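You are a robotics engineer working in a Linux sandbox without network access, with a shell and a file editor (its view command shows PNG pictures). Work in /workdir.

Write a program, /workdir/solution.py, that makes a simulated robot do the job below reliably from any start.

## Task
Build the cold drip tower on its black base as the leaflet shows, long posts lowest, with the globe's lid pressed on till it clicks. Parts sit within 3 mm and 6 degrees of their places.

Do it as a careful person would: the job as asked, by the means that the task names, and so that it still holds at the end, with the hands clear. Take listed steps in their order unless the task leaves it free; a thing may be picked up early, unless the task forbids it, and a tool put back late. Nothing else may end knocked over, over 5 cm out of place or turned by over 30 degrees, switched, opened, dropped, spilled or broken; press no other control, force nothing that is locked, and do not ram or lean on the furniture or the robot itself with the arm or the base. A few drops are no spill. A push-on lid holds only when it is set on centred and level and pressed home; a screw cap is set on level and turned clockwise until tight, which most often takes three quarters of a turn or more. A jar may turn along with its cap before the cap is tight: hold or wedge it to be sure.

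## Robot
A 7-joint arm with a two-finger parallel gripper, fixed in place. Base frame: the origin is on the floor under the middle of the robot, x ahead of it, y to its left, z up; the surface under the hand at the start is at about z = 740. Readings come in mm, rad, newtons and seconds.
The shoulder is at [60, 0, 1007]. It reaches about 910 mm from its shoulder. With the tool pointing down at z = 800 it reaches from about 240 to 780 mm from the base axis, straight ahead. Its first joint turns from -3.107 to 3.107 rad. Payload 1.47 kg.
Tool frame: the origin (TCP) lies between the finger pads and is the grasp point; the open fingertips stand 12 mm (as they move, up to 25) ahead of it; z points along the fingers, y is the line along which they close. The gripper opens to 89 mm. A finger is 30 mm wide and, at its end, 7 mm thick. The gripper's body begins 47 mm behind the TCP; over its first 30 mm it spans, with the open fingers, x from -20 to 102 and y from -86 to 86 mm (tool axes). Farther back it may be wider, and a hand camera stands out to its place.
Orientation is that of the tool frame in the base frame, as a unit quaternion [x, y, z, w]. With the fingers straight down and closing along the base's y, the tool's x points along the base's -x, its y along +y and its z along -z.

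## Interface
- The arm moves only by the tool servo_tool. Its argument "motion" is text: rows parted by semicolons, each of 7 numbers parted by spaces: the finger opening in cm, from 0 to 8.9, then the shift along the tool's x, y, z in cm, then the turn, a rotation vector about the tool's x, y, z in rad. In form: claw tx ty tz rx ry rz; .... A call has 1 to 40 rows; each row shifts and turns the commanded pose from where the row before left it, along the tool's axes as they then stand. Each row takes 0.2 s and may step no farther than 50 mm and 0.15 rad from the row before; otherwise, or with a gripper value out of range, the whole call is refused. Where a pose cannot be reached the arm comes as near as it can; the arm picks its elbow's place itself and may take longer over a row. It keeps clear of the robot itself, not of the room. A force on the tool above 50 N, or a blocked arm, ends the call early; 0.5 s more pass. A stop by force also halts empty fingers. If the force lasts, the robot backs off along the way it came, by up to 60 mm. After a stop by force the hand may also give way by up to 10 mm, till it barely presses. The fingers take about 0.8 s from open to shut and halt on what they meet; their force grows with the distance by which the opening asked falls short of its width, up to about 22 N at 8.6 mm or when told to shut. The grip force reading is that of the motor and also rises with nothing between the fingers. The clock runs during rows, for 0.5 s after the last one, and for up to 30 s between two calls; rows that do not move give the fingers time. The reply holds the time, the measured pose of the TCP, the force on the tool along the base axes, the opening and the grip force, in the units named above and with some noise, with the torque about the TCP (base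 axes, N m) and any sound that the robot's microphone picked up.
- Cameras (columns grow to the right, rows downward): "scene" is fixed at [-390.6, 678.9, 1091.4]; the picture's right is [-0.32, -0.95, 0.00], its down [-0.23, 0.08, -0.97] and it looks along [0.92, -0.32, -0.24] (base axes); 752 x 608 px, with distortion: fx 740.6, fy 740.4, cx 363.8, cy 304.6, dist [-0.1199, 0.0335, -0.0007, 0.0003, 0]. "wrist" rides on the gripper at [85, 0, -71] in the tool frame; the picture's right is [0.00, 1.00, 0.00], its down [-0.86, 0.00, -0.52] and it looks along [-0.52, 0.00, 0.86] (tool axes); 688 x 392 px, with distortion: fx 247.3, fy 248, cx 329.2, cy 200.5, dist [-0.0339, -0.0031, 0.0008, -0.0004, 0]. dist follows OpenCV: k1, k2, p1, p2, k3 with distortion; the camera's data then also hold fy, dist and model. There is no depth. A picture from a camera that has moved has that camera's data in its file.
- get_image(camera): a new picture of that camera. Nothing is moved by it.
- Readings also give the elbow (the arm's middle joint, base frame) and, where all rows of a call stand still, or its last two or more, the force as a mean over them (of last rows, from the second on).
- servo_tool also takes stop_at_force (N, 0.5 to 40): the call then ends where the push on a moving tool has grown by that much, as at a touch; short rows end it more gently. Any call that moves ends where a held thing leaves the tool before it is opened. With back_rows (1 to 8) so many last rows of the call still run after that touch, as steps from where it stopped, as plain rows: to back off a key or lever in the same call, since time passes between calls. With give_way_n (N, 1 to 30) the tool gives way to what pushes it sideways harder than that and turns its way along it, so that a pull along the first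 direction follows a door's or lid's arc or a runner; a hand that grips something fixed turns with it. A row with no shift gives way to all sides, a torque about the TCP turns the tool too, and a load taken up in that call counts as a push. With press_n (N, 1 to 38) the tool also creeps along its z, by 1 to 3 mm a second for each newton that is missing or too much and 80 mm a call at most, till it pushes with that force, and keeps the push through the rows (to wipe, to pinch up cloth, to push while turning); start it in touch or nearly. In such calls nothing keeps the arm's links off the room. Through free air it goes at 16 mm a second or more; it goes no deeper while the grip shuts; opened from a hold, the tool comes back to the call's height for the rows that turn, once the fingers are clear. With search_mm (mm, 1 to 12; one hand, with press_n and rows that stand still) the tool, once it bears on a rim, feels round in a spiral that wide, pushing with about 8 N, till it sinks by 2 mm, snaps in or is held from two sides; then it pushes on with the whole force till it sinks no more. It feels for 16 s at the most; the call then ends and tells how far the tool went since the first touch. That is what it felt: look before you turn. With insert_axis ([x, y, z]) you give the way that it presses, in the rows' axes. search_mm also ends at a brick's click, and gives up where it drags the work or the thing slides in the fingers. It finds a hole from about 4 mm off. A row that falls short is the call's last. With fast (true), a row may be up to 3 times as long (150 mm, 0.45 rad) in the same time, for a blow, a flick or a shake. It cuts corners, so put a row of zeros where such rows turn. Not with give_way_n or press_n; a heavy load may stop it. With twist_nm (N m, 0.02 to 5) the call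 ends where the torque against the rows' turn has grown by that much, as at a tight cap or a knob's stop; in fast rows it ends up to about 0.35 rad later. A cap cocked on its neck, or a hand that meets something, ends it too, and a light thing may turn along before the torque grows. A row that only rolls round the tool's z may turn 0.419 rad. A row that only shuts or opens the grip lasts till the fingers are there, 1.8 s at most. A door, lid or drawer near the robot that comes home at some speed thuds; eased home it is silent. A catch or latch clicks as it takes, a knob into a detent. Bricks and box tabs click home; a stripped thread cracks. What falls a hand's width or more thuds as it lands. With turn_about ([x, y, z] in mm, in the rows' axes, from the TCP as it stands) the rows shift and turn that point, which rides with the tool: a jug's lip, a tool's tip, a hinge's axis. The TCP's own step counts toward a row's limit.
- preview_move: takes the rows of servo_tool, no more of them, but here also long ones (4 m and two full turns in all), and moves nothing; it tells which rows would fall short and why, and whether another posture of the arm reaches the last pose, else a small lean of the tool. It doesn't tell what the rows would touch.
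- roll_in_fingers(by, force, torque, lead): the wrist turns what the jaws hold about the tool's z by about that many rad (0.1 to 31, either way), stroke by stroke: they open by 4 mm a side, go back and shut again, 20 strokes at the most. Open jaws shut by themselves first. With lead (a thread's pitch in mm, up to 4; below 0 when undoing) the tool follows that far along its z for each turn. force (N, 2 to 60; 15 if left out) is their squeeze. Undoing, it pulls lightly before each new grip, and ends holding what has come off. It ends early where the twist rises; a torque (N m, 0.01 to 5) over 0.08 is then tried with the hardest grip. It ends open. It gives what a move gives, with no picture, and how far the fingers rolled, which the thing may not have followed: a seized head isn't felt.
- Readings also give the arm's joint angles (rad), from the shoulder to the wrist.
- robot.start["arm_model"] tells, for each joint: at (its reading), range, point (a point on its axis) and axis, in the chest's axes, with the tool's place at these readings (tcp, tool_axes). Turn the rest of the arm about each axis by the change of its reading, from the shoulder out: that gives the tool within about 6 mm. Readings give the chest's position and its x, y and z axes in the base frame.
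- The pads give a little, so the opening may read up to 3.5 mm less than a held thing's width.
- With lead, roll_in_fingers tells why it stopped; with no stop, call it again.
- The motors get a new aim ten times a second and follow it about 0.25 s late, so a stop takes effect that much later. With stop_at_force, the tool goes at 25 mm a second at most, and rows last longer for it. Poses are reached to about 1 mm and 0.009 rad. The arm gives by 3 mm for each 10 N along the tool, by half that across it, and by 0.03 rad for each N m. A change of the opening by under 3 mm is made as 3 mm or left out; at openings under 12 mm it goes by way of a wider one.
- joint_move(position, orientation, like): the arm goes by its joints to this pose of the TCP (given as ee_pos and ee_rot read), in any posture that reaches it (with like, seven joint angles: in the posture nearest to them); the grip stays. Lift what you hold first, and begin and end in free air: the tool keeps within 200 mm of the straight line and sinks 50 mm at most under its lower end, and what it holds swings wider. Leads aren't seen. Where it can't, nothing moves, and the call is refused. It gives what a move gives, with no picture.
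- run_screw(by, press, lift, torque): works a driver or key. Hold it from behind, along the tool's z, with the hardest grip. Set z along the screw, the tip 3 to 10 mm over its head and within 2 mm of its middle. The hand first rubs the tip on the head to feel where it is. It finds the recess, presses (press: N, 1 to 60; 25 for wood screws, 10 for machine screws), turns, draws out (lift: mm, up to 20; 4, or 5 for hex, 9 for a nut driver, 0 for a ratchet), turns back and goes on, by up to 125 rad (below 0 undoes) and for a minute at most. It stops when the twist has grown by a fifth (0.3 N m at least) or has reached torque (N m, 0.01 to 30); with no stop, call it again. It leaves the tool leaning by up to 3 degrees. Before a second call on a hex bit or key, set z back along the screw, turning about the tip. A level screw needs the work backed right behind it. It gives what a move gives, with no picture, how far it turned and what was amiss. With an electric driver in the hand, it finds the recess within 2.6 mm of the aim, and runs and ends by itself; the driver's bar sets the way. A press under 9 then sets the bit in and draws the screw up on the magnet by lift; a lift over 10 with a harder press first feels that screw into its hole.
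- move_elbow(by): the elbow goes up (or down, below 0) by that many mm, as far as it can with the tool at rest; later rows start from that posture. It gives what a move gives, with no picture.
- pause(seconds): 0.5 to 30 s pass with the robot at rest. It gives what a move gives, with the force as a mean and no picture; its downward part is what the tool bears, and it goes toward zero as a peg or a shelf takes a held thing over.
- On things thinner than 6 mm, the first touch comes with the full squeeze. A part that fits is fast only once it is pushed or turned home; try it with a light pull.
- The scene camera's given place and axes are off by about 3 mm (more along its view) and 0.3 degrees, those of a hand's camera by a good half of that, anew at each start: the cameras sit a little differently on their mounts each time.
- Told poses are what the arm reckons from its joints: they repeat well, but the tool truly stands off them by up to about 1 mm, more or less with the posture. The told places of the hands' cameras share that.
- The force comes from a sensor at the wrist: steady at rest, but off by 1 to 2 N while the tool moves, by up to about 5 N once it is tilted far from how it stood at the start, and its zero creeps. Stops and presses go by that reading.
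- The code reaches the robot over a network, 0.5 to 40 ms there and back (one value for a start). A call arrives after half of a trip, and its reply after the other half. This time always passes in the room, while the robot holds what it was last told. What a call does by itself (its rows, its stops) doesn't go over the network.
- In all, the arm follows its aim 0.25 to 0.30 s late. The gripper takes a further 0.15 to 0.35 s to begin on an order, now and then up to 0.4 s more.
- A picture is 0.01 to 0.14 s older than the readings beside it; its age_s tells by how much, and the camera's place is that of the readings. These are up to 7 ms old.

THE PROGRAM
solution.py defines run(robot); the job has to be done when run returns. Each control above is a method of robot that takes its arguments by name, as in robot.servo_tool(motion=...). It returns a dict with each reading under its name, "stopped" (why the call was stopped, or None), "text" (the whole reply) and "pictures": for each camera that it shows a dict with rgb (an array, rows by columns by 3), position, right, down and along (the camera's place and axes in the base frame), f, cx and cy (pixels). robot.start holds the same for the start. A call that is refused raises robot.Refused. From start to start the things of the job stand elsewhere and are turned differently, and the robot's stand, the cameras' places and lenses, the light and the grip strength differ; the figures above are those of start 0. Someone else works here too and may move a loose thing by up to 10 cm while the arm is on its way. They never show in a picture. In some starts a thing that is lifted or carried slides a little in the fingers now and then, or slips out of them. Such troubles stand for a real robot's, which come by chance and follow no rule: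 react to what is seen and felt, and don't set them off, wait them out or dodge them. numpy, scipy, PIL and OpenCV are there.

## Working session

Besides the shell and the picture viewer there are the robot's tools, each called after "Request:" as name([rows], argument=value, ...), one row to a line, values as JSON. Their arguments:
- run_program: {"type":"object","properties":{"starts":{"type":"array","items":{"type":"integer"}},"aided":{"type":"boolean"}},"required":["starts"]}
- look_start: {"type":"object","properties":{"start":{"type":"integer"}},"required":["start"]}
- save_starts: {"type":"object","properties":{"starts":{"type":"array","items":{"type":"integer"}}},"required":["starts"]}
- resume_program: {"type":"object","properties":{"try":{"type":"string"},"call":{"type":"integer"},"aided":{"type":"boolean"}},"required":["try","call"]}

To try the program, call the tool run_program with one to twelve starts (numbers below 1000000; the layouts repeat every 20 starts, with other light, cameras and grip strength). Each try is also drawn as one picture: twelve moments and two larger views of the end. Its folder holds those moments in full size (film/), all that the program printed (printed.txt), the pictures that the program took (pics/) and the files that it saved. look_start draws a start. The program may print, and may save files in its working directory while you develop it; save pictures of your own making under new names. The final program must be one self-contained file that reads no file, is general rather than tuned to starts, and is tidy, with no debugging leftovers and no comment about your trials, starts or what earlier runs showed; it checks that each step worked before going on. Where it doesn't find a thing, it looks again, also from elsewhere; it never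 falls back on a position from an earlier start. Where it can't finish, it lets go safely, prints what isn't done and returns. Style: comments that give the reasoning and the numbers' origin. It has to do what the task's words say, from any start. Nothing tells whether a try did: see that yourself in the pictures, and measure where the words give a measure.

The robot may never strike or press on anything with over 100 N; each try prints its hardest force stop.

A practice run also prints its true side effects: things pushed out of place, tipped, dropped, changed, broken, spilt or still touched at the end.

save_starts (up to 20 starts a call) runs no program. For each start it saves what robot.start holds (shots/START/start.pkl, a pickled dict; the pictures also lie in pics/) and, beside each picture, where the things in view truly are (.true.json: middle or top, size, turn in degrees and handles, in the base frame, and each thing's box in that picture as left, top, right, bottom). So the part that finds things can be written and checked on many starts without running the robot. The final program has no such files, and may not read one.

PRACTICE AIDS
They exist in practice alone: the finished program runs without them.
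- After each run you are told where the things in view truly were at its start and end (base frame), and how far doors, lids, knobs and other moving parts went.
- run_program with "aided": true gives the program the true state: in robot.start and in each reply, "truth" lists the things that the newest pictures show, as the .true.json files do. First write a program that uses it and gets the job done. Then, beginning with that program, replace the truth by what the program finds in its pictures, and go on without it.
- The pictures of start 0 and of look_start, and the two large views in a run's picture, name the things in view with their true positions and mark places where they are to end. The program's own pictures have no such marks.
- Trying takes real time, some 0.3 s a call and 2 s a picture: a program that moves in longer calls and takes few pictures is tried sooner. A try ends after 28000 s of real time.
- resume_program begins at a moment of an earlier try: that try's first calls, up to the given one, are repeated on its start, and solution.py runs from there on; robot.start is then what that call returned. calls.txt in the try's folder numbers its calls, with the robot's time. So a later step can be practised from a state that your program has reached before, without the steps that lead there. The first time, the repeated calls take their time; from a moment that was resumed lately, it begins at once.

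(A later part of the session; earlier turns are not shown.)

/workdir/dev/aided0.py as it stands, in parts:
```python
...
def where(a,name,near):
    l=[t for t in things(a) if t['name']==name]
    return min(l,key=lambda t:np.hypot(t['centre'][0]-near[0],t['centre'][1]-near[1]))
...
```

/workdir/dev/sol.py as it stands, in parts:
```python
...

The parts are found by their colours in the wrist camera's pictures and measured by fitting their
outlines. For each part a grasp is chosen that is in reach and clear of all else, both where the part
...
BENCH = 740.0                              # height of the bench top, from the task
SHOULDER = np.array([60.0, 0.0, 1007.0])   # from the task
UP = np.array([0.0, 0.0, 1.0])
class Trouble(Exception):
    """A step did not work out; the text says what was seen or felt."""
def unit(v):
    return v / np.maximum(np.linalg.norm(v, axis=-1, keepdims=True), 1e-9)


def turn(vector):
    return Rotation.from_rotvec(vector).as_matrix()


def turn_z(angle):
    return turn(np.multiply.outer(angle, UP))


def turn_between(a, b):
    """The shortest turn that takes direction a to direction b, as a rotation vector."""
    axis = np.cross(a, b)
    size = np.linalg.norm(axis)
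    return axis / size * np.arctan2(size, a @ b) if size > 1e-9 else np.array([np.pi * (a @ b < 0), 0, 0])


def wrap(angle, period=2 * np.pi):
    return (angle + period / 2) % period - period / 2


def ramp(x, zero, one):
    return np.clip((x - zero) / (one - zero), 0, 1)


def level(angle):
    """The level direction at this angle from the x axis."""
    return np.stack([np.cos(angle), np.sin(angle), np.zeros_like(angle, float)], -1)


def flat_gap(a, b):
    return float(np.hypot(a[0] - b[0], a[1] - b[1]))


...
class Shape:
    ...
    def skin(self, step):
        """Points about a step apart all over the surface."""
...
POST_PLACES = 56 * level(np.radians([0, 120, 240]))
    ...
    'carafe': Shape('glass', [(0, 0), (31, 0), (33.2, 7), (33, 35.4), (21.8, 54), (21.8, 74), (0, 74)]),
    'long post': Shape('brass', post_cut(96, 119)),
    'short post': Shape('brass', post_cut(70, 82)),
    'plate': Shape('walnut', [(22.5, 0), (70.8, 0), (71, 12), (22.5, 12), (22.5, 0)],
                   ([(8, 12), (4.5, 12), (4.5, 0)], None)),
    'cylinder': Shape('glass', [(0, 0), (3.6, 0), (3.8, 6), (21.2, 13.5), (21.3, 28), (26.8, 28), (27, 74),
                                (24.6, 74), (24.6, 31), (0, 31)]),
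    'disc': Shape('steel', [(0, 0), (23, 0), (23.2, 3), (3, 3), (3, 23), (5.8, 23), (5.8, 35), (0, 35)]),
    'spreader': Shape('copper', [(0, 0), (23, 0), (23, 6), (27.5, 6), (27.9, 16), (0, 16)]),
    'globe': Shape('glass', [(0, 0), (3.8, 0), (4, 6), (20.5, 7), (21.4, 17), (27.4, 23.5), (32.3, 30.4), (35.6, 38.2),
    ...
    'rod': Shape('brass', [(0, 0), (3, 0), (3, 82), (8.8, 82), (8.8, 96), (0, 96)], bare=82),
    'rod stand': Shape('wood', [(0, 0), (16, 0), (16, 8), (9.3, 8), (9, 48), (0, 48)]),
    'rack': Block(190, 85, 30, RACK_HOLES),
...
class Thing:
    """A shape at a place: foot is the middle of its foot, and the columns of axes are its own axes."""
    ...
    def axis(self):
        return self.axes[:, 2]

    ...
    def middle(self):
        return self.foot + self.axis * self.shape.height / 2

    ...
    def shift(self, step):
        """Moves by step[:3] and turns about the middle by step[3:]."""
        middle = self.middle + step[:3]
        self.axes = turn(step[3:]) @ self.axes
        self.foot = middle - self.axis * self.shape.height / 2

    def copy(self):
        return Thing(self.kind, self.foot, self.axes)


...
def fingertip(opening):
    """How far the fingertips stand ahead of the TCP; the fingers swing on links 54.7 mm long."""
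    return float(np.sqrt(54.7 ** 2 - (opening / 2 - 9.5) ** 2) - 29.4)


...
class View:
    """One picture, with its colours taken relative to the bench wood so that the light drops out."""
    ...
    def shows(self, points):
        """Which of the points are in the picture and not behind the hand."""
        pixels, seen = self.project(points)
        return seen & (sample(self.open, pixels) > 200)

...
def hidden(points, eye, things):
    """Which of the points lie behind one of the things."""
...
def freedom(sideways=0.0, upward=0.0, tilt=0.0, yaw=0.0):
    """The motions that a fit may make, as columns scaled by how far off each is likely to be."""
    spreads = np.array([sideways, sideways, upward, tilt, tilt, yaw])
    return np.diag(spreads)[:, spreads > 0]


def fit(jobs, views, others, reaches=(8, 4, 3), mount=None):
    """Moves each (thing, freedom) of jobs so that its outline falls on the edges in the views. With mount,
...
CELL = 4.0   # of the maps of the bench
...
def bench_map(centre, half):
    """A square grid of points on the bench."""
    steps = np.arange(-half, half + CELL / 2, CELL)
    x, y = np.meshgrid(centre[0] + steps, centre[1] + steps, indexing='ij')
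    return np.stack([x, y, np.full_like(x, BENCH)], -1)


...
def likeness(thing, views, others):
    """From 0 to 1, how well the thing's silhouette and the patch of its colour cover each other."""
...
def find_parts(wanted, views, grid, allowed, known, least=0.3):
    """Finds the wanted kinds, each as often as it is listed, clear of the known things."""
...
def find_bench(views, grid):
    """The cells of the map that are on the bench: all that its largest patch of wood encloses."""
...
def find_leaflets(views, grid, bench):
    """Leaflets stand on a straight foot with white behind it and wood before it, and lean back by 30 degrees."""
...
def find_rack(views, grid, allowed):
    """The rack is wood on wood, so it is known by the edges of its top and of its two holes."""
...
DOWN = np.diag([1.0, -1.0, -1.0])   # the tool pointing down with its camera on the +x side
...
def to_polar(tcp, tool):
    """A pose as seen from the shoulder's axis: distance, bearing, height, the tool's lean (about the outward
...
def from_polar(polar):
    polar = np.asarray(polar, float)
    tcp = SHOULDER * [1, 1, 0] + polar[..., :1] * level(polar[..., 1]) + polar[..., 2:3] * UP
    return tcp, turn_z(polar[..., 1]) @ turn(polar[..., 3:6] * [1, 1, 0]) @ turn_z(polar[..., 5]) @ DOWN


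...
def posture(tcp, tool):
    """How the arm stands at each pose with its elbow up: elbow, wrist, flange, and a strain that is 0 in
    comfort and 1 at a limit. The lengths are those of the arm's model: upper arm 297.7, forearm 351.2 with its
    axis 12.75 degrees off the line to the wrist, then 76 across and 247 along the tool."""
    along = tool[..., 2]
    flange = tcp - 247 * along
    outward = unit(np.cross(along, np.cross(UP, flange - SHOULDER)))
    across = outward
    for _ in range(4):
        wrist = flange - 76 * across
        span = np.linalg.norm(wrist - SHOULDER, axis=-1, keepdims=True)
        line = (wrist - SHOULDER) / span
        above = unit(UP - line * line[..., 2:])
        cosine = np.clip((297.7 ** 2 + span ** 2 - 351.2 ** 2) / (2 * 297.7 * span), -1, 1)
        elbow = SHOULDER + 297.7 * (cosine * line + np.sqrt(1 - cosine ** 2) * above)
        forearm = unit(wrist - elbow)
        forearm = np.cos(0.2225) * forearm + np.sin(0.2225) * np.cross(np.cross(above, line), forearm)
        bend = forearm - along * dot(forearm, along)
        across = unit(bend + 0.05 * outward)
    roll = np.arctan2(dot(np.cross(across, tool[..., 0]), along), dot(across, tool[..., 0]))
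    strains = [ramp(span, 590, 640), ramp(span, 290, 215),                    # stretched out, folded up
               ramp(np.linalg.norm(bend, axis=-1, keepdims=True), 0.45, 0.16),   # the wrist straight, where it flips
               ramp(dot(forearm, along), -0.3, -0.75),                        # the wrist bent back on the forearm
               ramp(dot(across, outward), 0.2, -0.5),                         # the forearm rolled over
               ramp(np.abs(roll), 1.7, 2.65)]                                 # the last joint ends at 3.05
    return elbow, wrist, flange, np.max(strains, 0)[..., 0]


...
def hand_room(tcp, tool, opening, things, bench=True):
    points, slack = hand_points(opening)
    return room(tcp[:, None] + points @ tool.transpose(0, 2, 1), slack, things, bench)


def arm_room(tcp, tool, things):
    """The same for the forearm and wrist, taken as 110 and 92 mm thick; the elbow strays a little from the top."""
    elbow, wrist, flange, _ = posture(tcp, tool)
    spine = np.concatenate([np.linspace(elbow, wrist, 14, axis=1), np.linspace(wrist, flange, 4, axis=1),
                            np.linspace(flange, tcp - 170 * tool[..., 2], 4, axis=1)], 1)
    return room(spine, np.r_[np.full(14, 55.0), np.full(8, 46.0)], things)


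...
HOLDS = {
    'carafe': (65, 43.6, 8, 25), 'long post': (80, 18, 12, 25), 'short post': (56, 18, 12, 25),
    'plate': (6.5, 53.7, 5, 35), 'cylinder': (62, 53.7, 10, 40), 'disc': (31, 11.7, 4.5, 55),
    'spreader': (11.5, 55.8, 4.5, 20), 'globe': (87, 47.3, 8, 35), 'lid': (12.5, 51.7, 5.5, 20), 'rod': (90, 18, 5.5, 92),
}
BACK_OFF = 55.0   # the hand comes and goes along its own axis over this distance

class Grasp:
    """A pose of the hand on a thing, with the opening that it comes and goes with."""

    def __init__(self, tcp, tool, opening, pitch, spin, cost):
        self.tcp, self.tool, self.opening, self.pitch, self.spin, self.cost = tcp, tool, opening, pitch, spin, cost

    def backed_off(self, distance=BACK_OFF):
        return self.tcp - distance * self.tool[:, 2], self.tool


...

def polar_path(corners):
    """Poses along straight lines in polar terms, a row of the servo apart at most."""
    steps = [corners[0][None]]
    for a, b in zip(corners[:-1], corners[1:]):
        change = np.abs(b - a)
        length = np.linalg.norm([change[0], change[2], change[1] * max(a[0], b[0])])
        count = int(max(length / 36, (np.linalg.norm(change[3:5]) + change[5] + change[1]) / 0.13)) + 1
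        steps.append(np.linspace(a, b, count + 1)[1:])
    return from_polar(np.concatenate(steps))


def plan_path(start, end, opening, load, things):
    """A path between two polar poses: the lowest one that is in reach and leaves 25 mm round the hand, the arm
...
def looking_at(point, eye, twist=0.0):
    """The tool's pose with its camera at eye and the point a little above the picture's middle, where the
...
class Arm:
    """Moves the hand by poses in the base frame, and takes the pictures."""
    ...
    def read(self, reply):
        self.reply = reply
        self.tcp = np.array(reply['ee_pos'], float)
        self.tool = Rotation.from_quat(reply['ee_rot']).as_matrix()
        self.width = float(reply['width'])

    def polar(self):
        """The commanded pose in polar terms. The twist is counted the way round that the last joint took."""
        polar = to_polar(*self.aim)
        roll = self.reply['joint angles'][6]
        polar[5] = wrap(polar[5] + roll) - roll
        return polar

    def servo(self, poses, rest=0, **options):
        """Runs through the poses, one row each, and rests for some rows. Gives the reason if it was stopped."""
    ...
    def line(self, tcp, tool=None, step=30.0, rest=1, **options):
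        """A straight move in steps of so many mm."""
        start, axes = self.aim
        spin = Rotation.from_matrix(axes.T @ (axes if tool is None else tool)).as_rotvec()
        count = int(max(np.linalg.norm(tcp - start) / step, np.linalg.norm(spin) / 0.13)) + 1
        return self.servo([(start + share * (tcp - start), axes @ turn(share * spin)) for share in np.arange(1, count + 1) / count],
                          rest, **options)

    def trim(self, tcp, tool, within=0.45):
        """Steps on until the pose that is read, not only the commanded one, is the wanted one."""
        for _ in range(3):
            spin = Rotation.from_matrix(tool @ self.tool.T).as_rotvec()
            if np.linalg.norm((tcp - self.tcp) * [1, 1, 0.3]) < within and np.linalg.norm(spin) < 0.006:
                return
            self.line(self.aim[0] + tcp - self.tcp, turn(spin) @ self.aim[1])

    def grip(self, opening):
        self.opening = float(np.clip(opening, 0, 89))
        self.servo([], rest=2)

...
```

```bash
cd /workdir && python3 - <<'E'
s=open('src/40_plan.py').read()
s=s.replace("ramp(span, 290, 215)","ramp(span, 265, 195)")
a=s.index("class Grasp:"); b=s.index("def polar_path")
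s=s[:a]+'''class Stance:
    """A pose of the hand on a thing, the opening that it comes and goes with, and how awkward that is."""

    def __init__(self, tcp, tool, opening, cost):
        self.tcp, self.tool, self.opening, self.cost = tcp, tool, opening, cost


def grasp_on(thing, pitch, spin=0.0):
    """The hand's pose, in the thing's own axes, that pinches it across its axis, pitched about the line between
    the pads and spun about that axis."""
    height, width, bite, _ = HOLDS[thing.kind]
    tool = turn_z(spin) @ turn([0, -pitch, 0]) @ DOWN
    # A plate is too wide for the hand, so one finger goes into its hole. The flat pad meets the hole's wall
    # with its corners, 17 mm from the middle, and the other pad meets the rim at 71.
    pinch = height * UP + (44 * level(spin + np.pi / 2) if thing.kind == 'plate' else 0)
    # Pitched fingers take the thing nearer their lower corner, which keeps that corner off what lies beneath.
    return pinch - tool @ [-8 * np.sin(pitch), 0, fingertip(width) - bite], tool


def best_stance(thing, grasp, others, placing=False):
    """The best way for the hand to stand on a thing with this grasp, or None. The grasp may be spun freely about
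    the thing's axis, but on a plate only by thirds, since its holes have to meet the posts."""
    _, width, _, rise = HOLDS[thing.kind]
    spun = thing.axes @ turn_z(np.radians(np.arange(0, 360, 120 if thing.kind == 'plate' else 10)))
    tcp, tool = thing.foot + spun @ grasp[0], spun @ grasp[1]
    strain = np.max([posture(place, tool)[3] for place in (tcp, tcp - BACK_OFF * tool[..., 2], tcp + rise * UP)], 0)
    keep = (strain < 1) & (hand_room(tcp, tool, width, []) > 0.8)
    if not keep.any():
        return None
    tcp, tool, strain = tcp[keep], tool[keep], strain[keep]
    back, above = tcp - BACK_OFF * tool[..., 2], tcp + rise * UP
    twist = np.array([to_polar(*pose)[5] for pose in zip(tcp, tool)])
    links = np.minimum(arm_room(tcp, tool, others), arm_room(back, tool, others))
    cost = (3 * strain ** 2 + 0.15 * twist ** 2 + 1.5 * np.arccos(np.clip(-tool[:, 2, 2], -1, 1)) ** 2
            + np.where(links > 0, 4 * ramp(links, 30, 0) ** 2, np.inf))
    shut = np.minimum(hand_room(tcp, tool, width, others, bench=False), hand_room(above, tool, width, others))
    best = None
    for gap in (2.5, 6.0) if placing else (4.0, 7.0, 10.0):
        opening = min(width + 2 * gap, 88)
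        clear = np.min([shut] + [hand_room(tcp + share * (back - tcp), tool, opening, others, bench=False)
                                 for share in (0, 0.25, 0.5, 1)], 0)
        # The fingers' model is a little stout, and inside the cylinder they have no more room than that.
        least = -2.0 if placing and thing.kind == 'disc' else 0.5
        total = cost + np.where(clear > least, 3 * ramp(clear, 8, -2) ** 2, np.inf) + 1.0 / gap
        i = np.argmin(total)
        if np.isfinite(total[i]) and (best is None or total[i] < best.cost):
            best = Stance(tcp[i], tool[i], opening, total[i])
    return best


def plan_move(thing, goal, others):
    """The stance for picking a thing up that serves best there and at its goal, or None."""
    best, least = None, np.inf
    for degrees in sorted(range(-96, 97, 8), key=abs):
        pitch = np.radians(degrees)
        if 2.5 * pitch ** 2 + 1.5 * max(abs(pitch) - thing.tilt, 0) ** 2 > least:   # the leans alone cost this much
            break
        # On a plate the pad at the rim keeps away from the small holes, where the posts' pins come through.
        for spin in np.radians([-55, -42, -30, -18, -5] if thing.kind == 'plate' else [0]):
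            grasp = grasp_on(thing, pitch, spin)
            if hand_room(grasp[0][None], grasp[1][None], HOLDS[thing.kind][1] + 2, [Thing(thing.kind, (0, 0, 0))], False) < -0.3:
                continue
            pick = best_stance(thing, grasp, others)
            place = pick and best_stance(goal, grasp, others, placing=True)
            if place and pick.cost + place.cost + pitch ** 2 < least:
                best, least = pick, pick.cost + place.cost + pitch ** 2
    if best:
        best.cost = least
    return best


'''+s[b:]
s+='''def viewpoints(point, distance, count, opening, things):
    """Poses of the hand that show a point from so many different sides."""
    bearing = np.arctan2(point[1], point[0] - SHOULDER[0])
    sights = unit(np.array([np.tan(slant) * level(bearing + side) + UP for slant in (0.3, 0.6, 0.85)
                            for side in np.radians(np.arange(0, 360, 30))]))
    sights, eyes = np.tile(sights, (3, 1)), np.concatenate([point + scale * distance * sights for scale in (1, 1.25, 1.6)])
    tcp, tool = (np.array(column) for column in zip(*[looking_at(point, eye) for eye in eyes]))
    clear = np.minimum(hand_room(tcp, tool, opening, things), arm_room(tcp, tool, things))
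    covered = np.array([hidden(point[None], eye, [thing for thing in things if thing.distance(point) > 10])[0] for eye in eyes])
    strain = posture(tcp, tool)[3]
    # The fingertips stay above the height of the loose parts, as one of those may not be where it was seen.
    usable = (strain < 0.9) & (clear > 25) & (tcp[:, 2] > BENCH + 145)
    worth = np.where(usable, -0.3 * strain - 0.5 * covered - 0.4 * np.linalg.norm(eyes - point, axis=1) / distance, -np.inf)
    chosen = []
    while len(chosen) < count and np.isfinite(worth).any():
        apart = np.min([np.linalg.norm(sights - sights[i], axis=1) for i in chosen], 0) if chosen else 1 - sights[:, 2]
        chosen.append(np.argmax(worth + np.minimum(apart, 0.9)))
        worth[chosen[-1]] = -np.inf
    return [(tcp[i], tool[i]) for i in chosen]


'''
open('src/40_plan.py','w').write(s)
E
cat > src/60_job.py <<'E'
# -------------------------------------------------------------------------------------------- the job

# The leaflet's steps: the kind of part, the earlier steps whose parts it sits on (0 is the base), and how far
# its foot is above the foot of those. Three long posts stand on the base's pins and three short ones on theirs.
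STEPS = [('base', [], 0), ('carafe', [0], 16), ('long post', [0], 16), ('long post', [0], 16), ('long post', [0], 16),
         ('plate', [2, 3, 4], 96), ('cylinder', [5], -16), ('disc', [6], 31), ('spreader', [6], 68),
         ('short post', [2], 108), ('short post', [3], 108), ('short post', [4], 108),
         ('plate', [9, 10, 11], 70), ('globe', [12], -9), ('lid', [13], 90), ('rod', [14], -61)]

# How far above its seat a part can first touch what it goes into or onto.
ENTRY = {'carafe': 6, 'long post': 12, 'short post': 11, 'plate': 23, 'cylinder': 28, 'disc': 43,
         'spreader': 6, 'globe': 21, 'lid': 6, 'rod': 79}


class Job:
    def __init__(self, robot):
        self.robot = robot
        self.arm = Arm(robot)
        self.furniture, self.loose, self.tower = [], [], []
        self.held = None       # the thing in the hand
        self.grasp = None      # the hand's pose in that thing's axes
        self.survey_views = []

    def things(self, without=None):
        return [thing for thing in self.furniture + self.loose + self.tower if thing is not without]

    # ---- moving about

    def carry_along(self):
        """Puts the held thing where the hand now has it."""
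        self.held.axes = self.arm.tool @ self.grasp[1].T
        self.held.foot = self.arm.tcp - self.held.axes @ self.grasp[0]

    def note_grasp(self):
        self.grasp = (self.arm.tcp - self.held.foot) @ self.held.axes, self.held.axes.T @ self.arm.tool

    def expect(self, stopped, doing):
        """Checks that a move ran to its end and that the hand still has what it had."""
        if self.held and self.arm.width < HOLDS[self.held.kind][1] - 7:
            kind, self.held = self.held.kind, None
            raise Trouble(f'the {kind} left the fingers while {doing}')
        if self.held:
            self.carry_along()
        if stopped:
            raise Trouble(f'while {doing}: {stopped}')

    def travel(self, tcp, tool, opening=None):
        arm = self.arm
        load = (self.held.shape.skin(8) - self.grasp[0]) @ self.grasp[1] if self.held else []
        if opening is not None and abs(opening - arm.opening) > 2:
            arm.opening = opening
        places, tools, clear = plan_path(arm.polar(), to_polar(tcp, tool), max(arm.width, arm.opening), load, self.things())
        self.expect(arm.servo(zip(places[1:], tools[1:]), rest=2), 'on the way')

    def look_round(self, point, distance, count):
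        views = []
        for pose in viewpoints(point, distance, count, self.arm.width, self.things()):
            self.travel(*pose)
            views.append(self.arm.view())
        return views

    # ---- finding the parts

    def first_bearing(self):
        """Where the base is as seen from the shoulder, from the scene camera, or else where the hand is."""
        camera = self.arm.cameras['scene']
        picture = self.robot.start['pictures']['scene']
        camera.wood = View(picture, camera).wood
        grid = bench_map(SHOULDER, 760)
        away = np.linalg.norm((grid - SHOULDER)[..., :2], axis=-1)
        found = find_parts(['base'], [View(picture, camera)], grid, (away > 300) & (away < 760) & (grid[..., 0] > 0), [])
        point = found[0].foot if found else self.arm.tcp
        return np.arctan2(point[1], point[0] - SHOULDER[0])

    def sweep(self, bearing, offset=0.0):
        """Pictures of the bench from high up, in a near and a far row that span the arm's share of it."""
        height = max([1080] + [thing.foot[2] + thing.shape.height + 60 for thing in self.tower])
        stops = [(350, side, -0.3) for side in (-30, 0, 30)] + [(570, side, -0.5) for side in (38, 19, 0, -19, -36)]
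        views = []
        for distance, side, lean in stops:
            self.travel(*from_polar([distance, bearing + np.radians(side + offset), height, 0, lean, 0]), opening=89)
            views.append(self.arm.view())
        return views

    def survey(self):
        """Finds the bench, what stands on it and the base, and measures how the wrist camera sits."""
        arm = self.arm
        camera = arm.cameras['wrist']
        bearing = self.first_bearing()
        self.expect(arm.line(np.r_[arm.tcp[:2], max(arm.tcp[2], 1050)]), 'rising')
        views = self.sweep(bearing)
        camera.wood = np.median([view.wood for view in views], 0)
        self.grid = bench_map(SHOULDER + 480 * level(bearing), 680)
        self.bench = find_bench(views, self.grid)
        self.furniture = find_leaflets(views, self.grid, self.bench)
        for leaflet in self.furniture:   # its pictures of the parts are not parts
            under = (self.grid - leaflet.foot) @ turn_z(leaflet.yaw)
            self.bench &= (np.abs(under[..., 0]) > 230) | (under[..., 1] < 0)
        self.furniture += find_rack(views, self.grid, self.bench)
        flats = find_parts(['base', 'plate', 'plate'], views, self.grid, self.bench, self.furniture)
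        if not flats or flats[0].kind != 'base':
            raise Trouble('the base is not to be seen')
        self.tower, self.loose = flats[:1], flats[1:]

        # The camera's error on its mount turns with the hand while the base stays put, so views of the base
        # with the hand twisted three ways tell the two apart.
        over = to_polar(flats[0].foot + 200 * UP, DOWN)
        twisted = []
        for twist in (1.9, 0, -1.9):
            self.travel(*from_polar([min(over[0], 620), over[1], over[2], 0, 0, twist]))
            twisted.append(arm.view())
        fit([(thing, freedom(3, 0, 0, 0.05)) for thing in flats], views + twisted, flats, (5, 3, 3), freedom(1.2, 2.5, 0.003, 0.003))
        for rack in self.furniture:
            if rack.kind == 'rack':
                fit([(rack, freedom(3, 0, 0, 0.03))], views + twisted, flats)
        self.bearing = over[1]
        self.take_stock(views, self.grid, self.bench)

    def missing(self):
        kinds = [kind for kind, _, _ in STEPS]
        for thing in self.tower + self.loose + [self.held] * bool(self.held):
            kinds.remove(thing.kind)
        return kinds

    def take_stock(self, views, grid, allowed):
        """Looks in these views for all parts whose place is not known."""
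        found = find_parts(self.missing(), views, grid, allowed, self.things())
        self.loose += found
        for thing in found:
            thing.views = views
            if thing.kind == 'rod' and thing.tilt < 0.1 and not any(other.kind == 'rod stand' for other in self.furniture):
                self.furniture.append(Thing('rod stand', np.r_[thing.foot[:2], BENCH]))

    def on_bench(self, points):
        cells = np.rint((points - self.grid[0, 0])[..., :2] / CELL).astype(int).clip(0, len(self.grid) - 1)
        return self.bench[cells[..., 0], cells[..., 1]]

    def look_again(self, thing):
        """Finds a loose thing anew round where it was: someone may have moved it by up to 100 mm."""
        views = self.look_round(thing.middle, 260, 4)
        self.loose.remove(thing)
        self.drop_stale(views)
        grid = bench_map(thing.middle, 200)
        self.take_stock(views, grid, self.on_bench(grid))

    def drop_stale(self, views):
        """Forgets the loose things that these views show not to be there, and gives them."""
        stale = []
        for thing in self.loose:
            clear = [view for view in views if view.shows(thing.place(thing.shape.skin(12))).mean() > 0.8
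                     and not hidden(thing.middle[None] + thing.axis * thing.shape.height / 2, view.pose()[0], self.things(thing))[0]]
            if clear and likeness(thing, clear, self.things()) < 0.2:
                stale.append(thing)
        self.loose = [thing for thing in self.loose if thing not in stale]
        return stale

    def choose(self, kind):
        """A loose part of this kind; of several, the one most in the others' way to the tower."""
        for offset in (None, 9, -9):
            if offset is not None:
                views = self.sweep(self.bearing, offset)
                self.drop_stale(views)
                self.take_stock(views, self.grid, self.bench)
            parts = [thing for thing in self.loose if thing.kind == kind]
            if parts:
                return min(parts, key=lambda thing: flat_gap(thing.foot, SHOULDER) * (-1 if kind == 'plate' else 1))
        raise Trouble(f'no {kind} is to be seen')

    # ---- picking up

    def still_there(self, thing, close):
        """Measures a thing once more from where the hand is. Gives how far it turned out to be off, or
        raises if the picture does not show it there."""
        view = self.arm.view()
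        before = thing.copy()
        if thing.tilt > 0.1:
            support = fit([(thing, freedom(1, 1, 0.02, 0.02))], thing.views + [view], self.things(), (3, 3))[0]
        else:
            support = fit([(thing, freedom(0.7 if close else 2, 0, 0, 0.02 * (thing.kind == 'plate')))], [view], self.things(), (5, 3))[0]
        score = np.sqrt(support * likeness(thing, [view], self.things()))
        self.log('seen', thing, close=close, support=support, score=score, moved=thing.middle - before.middle, view=view)
        if score < 0.25:
            return None
        return before

    def pick(self, thing, stance):
        arm = self.arm
        _, width, _, rise = HOLDS[thing.kind]
        grasp = (stance.tcp - thing.foot) @ thing.axes, thing.axes.T @ stance.tool
        back = -BACK_OFF * stance.tool[:, 2]
        self.travel(stance.tcp + back, stance.tool, stance.opening)
        if not self.still_there(thing, False):
            self.look_again(thing)
            raise Trouble(f'the {thing.kind} was not where it had been seen')
        tcp, tool = thing.place(grasp[0]), thing.axes @ grasp[1]
        arm.line(tcp + 0.8 * back, tool, rest=0)
        stopped = arm.line(tcp, tool, step=8, stop_at_force=6)
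        if stopped or not self.still_there(thing, True):
            arm.line(arm.tcp + back, step=10)
            self.look_again(thing)
            raise Trouble(f'the hand met something on its way to the {thing.kind}' if stopped else f'the {thing.kind} had gone')
        arm.trim(thing.place(grasp[0]), thing.axes @ grasp[1], within=0.9)
        arm.grip(0)
        if abs(arm.width - width + 1) > 3:
            felt = arm.width
            arm.grip(stance.opening)
            arm.line(arm.tcp + back, step=10)
            self.look_again(thing)
            raise Trouble(f'the fingers shut to {felt:.0f} mm on the {thing.kind}, which is {width:.0f} wide')
        # The pads have brought the thing to the middle between them, and its axis into their plane.
        across = arm.tool[:, 1]
        pinch = thing.place(grasp[0])
        thing.shift(np.r_[across * ((arm.tcp - pinch) @ across), 0, 0, 0])
        if thing.kind != 'plate':
            thing.axes = turn(turn_between(thing.axis, unit(thing.axis - across * (thing.axis @ across)))) @ thing.axes
            thing.foot -= across * ((thing.foot - arm.tcp) @ across)
        self.loose.remove(thing)
        self.held = thing
        self.note_grasp()
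        self.log('gripped', thing)
        self.expect(arm.line(arm.aim[0] + rise * UP, step=10), 'lifting it')
        self.check_hold(arm.view())

    def check_hold(self, view):
        """Sees whether the held thing has slid or swung between the pads, and takes that over."""
        arm, thing = self.arm, self.held
        trial = thing.copy()
        x, y, z = arm.tool.T
        pinch = arm.tcp + 15 * z
        motions = [np.r_[3 * x, 0, 0, 0], np.r_[3 * z, 0, 0, 0], 0.08 * np.r_[np.cross(y, thing.middle - pinch), y]]
        support = fit([(trial, np.array(motions).T)], [view], self.things(), (8, 4, 3))[0]
        self.log('hold', thing, support=support, moved=(trial.foot - thing.foot) @ arm.tool,
                 swung=np.degrees(turn_between(thing.axis, trial.axis) @ y), view=view, trial=trial)

    # ---- setting down

    def goal(self, step):
        """Where the part of a step belongs, by the parts that it sits on as they are now."""
        kind, under, height = STEPS[step]
        seats = [self.tower[i] for i in under]
        foot = np.mean([seat.foot + seat.axis * height for seat in seats], 0)
        axes = self.tower[0].axes
        if kind == 'long post':
            foot = foot + axes @ POST_PLACES[step - 2]
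        if kind == 'plate':
            spokes = [(seat.foot - foot) @ axes for seat in seats]
            axes = axes @ turn_z(np.mean([wrap(np.arctan2(s[1], s[0]), 2 * np.pi / 3) for s in spokes]))
        return Thing(kind, foot, axes)

    def measure_tower(self, view):
        """Shifts the whole tower by what a view shows of its topmost disc, the base or a plate."""
        disc = [thing for thing in self.tower if thing.kind in ('base', 'plate')][-1]
        trial = disc.copy()
        support = fit([(trial, freedom(2, 0, 0, 0.01))], [view], self.things(disc) + [self.held] * bool(self.held), (5, 3))[0]
        self.log('tower', disc, support=support, moved=trial.foot - disc.foot, turned=np.degrees(wrap(trial.yaw - disc.yaw)), view=view)
        if support > 0.3:
            spin, pivot = trial.axes @ disc.axes.T, disc.foot
            for thing in self.tower:
                thing.foot, thing.axes = trial.foot + spin @ (thing.foot - pivot), spin @ thing.axes

    def pose_for(self, goal, like):
        """The hand's pose nearest to like that has the held thing at its goal."""
        axes = like @ self.grasp[1].T
        axes = turn(turn_between(axes[:, 2], goal.axis)) @ axes
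        if goal.kind == 'plate':
            axes = turn_z(wrap(goal.yaw - np.arctan2(axes[1, 0], axes[0, 0]), 2 * np.pi / 3)) @ axes
        return goal.foot + axes @ self.grasp[0], axes @ self.grasp[1]

    def put(self, goal_now, entry):
        """Sets the held thing down by touch at the goal that goal_now gives, and lets go of it."""
        arm, thing = self.arm, self.held
        stance = best_stance(goal_now(), self.grasp, self.things(), placing=True)
        if stance is None:
            raise Trouble(f'there is no room for the hand to set the {thing.kind} down')
        self.travel(stance.tcp + (entry + 14) * UP, stance.tool)
        view = arm.view()
        self.check_hold(view)
        self.measure_tower(view)
        tcp, tool = self.pose_for(goal_now(), stance.tool)
        self.expect(arm.line(tcp + (entry + 5) * UP, tool, step=5), 'lining it up')
        arm.trim(tcp + (entry + 5) * UP, tool)
        self.carry_along()
        self.log('lined up', thing, goal=goal_now())
        arm.line(arm.aim[0] - (entry + 10) * UP, step=3, stop_at_force=4)
        self.expect(None, 'setting it down')
        self.log('touch', thing, left=arm.tcp - tcp)
        if arm.tcp[2] - tcp[2] > 3:
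            arm.servo([], rest=2, press_n=8, search_mm=4, insert_axis=(-UP @ arm.tool).tolist())
            self.expect(None, 'feeling for its seat')
            self.log('search', thing, left=arm.tcp - tcp)
        if arm.tcp[2] - tcp[2] > 3:
            arm.line(arm.tcp + (entry + 14 - arm.tcp[2] + tcp[2]) * UP, step=5)
            self.expect(None, 'lifting it off')
            raise Trouble(f'the {thing.kind} did not go into its seat')
        arm.grip(stance.opening)
        thing.foot[2], self.held = goal_now().foot[2], None
        thing.axes = turn(turn_between(thing.axis, UP)) @ thing.axes
        arm.line(arm.aim[0] - BACK_OFF * arm.tool[:, 2], step=12)

    def press_lid(self):
        """Presses the lid home with the shut fingertips; the pads alone would slide on it."""
        arm, lid = self.arm, self.tower[-1]
        top = lid.foot + lid.shape.height * UP
        spot = to_polar(top, DOWN)
        for lean in np.radians([0, 8, 16, 24, 32]):
            tool = from_polar([*spot[:3], 0, -lean, 0])[1]
            tcp = top - tool @ [-15 * (lean > 0), 0, fingertip(0)]   # a leaning finger touches with its corner
            if posture(tcp + 25 * UP, tool)[3] < 0.7:
                break
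        self.travel(tcp + 25 * UP, tool)
        arm.grip(0)
        for force in (16, 24, 32):
            arm.line(tcp + 5 * UP, tool, step=10)
            arm.line(tcp - 14 * UP, tool, step=2, stop_at_force=force)
            self.log('press', lid, left=arm.tcp - tcp)
            arm.line(tcp + 25 * UP, tool, step=10)
            if 'snap' in arm.heard or 'click' in arm.heard:
                lid.foot[2] -= 1
                return
        raise Trouble('the lid did not click')

    def do_step(self, step):
        kind = STEPS[step][0]
        if not self.held:
            thing = self.choose(kind)
            stance = plan_move(thing, self.goal(step), self.things(thing))
            if stance is None:
                raise Trouble(f'there is no way to take the {kind}')
            self.log('plan', thing, cost=stance.cost, polar=to_polar(stance.tcp, stance.tool), opening=stance.opening)
            self.pick(thing, stance)
        thing = self.held
        self.arm.heard = ''
        self.put(lambda: self.goal(step), ENTRY[kind])
        self.tower.append(thing)
        view = self.arm.view()
        trial = thing.copy()
        support = fit([(trial, freedom(1.5, 0, 0, 0.01 * (kind == 'plate')))], [view], self.things(thing), (4, 3))[0]
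        self.log('placed', thing, support=support, moved=trial.foot - thing.foot, view=view, trial=trial)
        if kind == 'plate':
            thing.foot, thing.axes = trial.foot, trial.axes
        if kind == 'lid':
            self.press_lid()

    def build(self):
        self.survey()
        self.log('survey')
        troubles = 0
        while len(self.tower) < len(STEPS):
            try:
                self.do_step(len(self.tower))
            except Trouble as trouble:
                print('Trouble:', trouble)
                troubles += 1
                if troubles > 4:
                    raise

    def log(self, *args, **kwargs):
        pass


def run(robot):
    job = Job(robot)
    try:
        job.build()
    except Trouble as trouble:
        print('Not done:', trouble)
E
cat > dev/debug.py <<'E'


# ======== development wrapper
import pickle as _pk, time as _time
np.set_printoptions(precision=1, suppress=True, linewidth=200)
_N={'tower base':'base','small carafe':'carafe','long post':'long post','short post':'short post','tower plate':'plate','grounds cylinder':'cylinder','filter disc':'disc','drip spreader':'spreader','water globe':'globe','globe lid':'lid','drip valve rod':'rod'}
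class _Spy:
    def __init__(s,r): s.r=r; s.start=r.start; s.n=0; s.truth=[]; s.pic=0
    def __getattr__(s,name):
        def call(**k):
            out=getattr(s.r,name)(**k); s.n+=1
            if name=='get_image':
                s.pic=s.n
                if 'truth' in out: t=out['truth']; s.truth=t['things'] if isinstance(t,dict) else t
            else:
                if out.get('heard'): _w('    HEARD %d %s'%(s.n,out['heard']))
                if out.get('stopped') and 'as much as was asked' not in out['stopped']: _w('    STOP %d %s'%(s.n,out['stopped'][:150]))
            return out
        return call
_L=[]; _REC=[]
def _w(t): _L.append(t); open('log.txt','a').write(t+'\n')
def _err(job,thing):
    c=[t for t in job.robot.truth if _N.get(t['name'])==thing.kind]
    if not c: return ''
    mid=thing.middle+(6*UP if thing.kind=='base' else 0)
    t=min(c,key=lambda t:np.linalg.norm(mid-t['centre']))
    y=' yaw %.1f'%np.degrees(wrap(thing.yaw-np.radians(t['yaw']+90),np.radians(120))) if thing.kind in('base','plate') else ''
    return ' ERR%s tilt %.0f/%d%s'%(mid-t['centre'],np.degrees(thing.tilt),t['tilt'],y)
def _log(job,tag,thing=None,view=None,trial=None,goal=None,**k):
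    if tag=='survey':
        _w('camera %s'%(job.arm.cameras['wrist'].offset*[1,1,1,57,57,57]))
        for t in job.things(): _w('  %s %s tilt %.0f s %.2f'%(t.kind,t.middle,np.degrees(t.tilt),getattr(t,'score',0)))
        return
    txt=' '.join('%s %s'%(a,('%.2f'%b if isinstance(b,float) else b)) for a,b in k.items())
    if view is not None: txt+=_err(job,thing)+(' TRIAL'+_err(job,trial) if trial else '')
    if tag in('touch','search','press','gripped'): txt+=' F%s w%.1f'%(np.array(job.arm.reply['wrist_force']),job.arm.width)
    _w('%s%d %s %s %s'%('' if tag=='plan' else '  ',job.robot.n,tag,thing.kind if thing else '',txt))
    if view is not None:
        dump=lambda t:(t.kind,t.foot.copy(),t.axes.copy())
        _REC.append(dict(tag=tag,pic=job.robot.pic,thing=dump(thing),things=[dump(t) for t in job.things()],held=job.held and dump(job.held),hand=(job.arm.tcp,job.arm.tool,job.arm.width),offset=job.arm.cameras['wrist'].offset,wood=job.arm.cameras['wrist'].wood,truth=job.robot.truth))
Job.log=_log
_run=run; _print=print
def print(*a):
    _w('!! '+' '.join(map(str,a))); _print(*a)
def run(robot):
    t0=_time.time()
    try: _run(_Spy(robot))
    finally: _pk.dump(_REC,open('rec.pkl','wb')); _w('real time %.0f cpu %.0f'%(_time.time()-t0,_time.process_time()))
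E
cat > dev/mk.sh <<'E'
#!/bin/sh
cd /workdir; cat src/[0-9]*.py > dev/sol.py; cat dev/sol.py dev/debug.py > solution.py; python3 -c "import ast;ast.parse(open('solution.py').read())"
E
chmod +x dev/mk.sh; dev/mk.sh
```

```text
(no output)
```

Request:
run_program(starts=[0], aided=true)

```text
start 0: the program ran to its end; ended at 577 s after 320 calls; force stops 0; side effects: none; picture: runs/012_start0/film.png
truly, at the start (base frame, mm): tower base middle [493.0, 339.0, 754.0], turned 66.0 degrees; small carafe middle [784.0, 105.0, 777.0], turned -47.0 degrees; long post middle [114.0, 545.0, 809.0], turned -45.0 degrees; long post middle [156.0, 588.0, 809.0], turned -45.0 degrees; long post middle [199.0, 630.0, 809.0], turned -45.0 degrees; tower plate middle [223.0, 389.0, 746.0], turned 11.0 degrees; short post middle [156.0, 503.0, 791.0], turned -45.0 degrees; short post middle [199.0, 545.0, 791.0], turned -45.0 degrees; short post middle [241.0, 588.0, 791.0], turned -45.0 degrees; tower plate middle [381.0, 544.0, 746.0], turned -108.0 degrees; grounds cylinder middle [314.0, 227.0, 777.0], turned -146.0 degrees; filter disc middle [678.0, 7.0, 757.0], turned 58.0 degrees; drip spreader middle [716.0, 277.0, 748.0], turned -22.0 degrees; water globe middle [672.0, 167.0, 788.0], turned -107.0 degrees; drip valve rod middle [711.0, 67.0, 794.0], turned -45.0 degrees; globe lid middle [572.0, 18.0, 749.0], turned 157.0 degrees
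truly, at the end (base frame, mm): tower base middle [493.0, 339.0, 754.0], turned 66.0 degrees; small carafe middle [494.0, 341.0, 793.0], turned 9.0 degrees; long post middle [538.0, 371.0, 815.0], turned -89.0 degrees; long post middle [443.0, 362.0, 815.0], turned -69.0 degrees; long post middle [499.0, 284.0, 815.0], turned -110.0 degrees; tower plate middle [494.0, 339.0, 940.0], turned -55.0 degrees; short post middle [538.0, 371.0, 905.0], turned -89.0 degrees; short post middle [443.0, 362.0, 905.0], turned -130.0 degrees; short post middle [500.0, 284.0, 905.0], turned -40.0 degrees; tower plate middle [493.0, 339.0, 858.0], turned -174.0 degrees; grounds cylinder middle [610.0, 141.0, 768.0], turned -157.0 degrees; filter disc middle [460.0, 111.0, 757.0], turned 88.0 degrees; drip spreader middle [493.0, 340.0, 871.0], turned -10.0 degrees; water globe middle [495.0, 338.0, 973.0], turned -102.0 degrees; drip valve rod middle [495.0, 338.0, 1001.0], turned -20.0 degrees; globe lid middle [495.0, 338.0, 1024.0], turned -167.0 degrees
Trouble: the spreader was not where it had been seen
Trouble: the spreader was not where it had been seen
Trouble: the globe was not where it had been seen
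```

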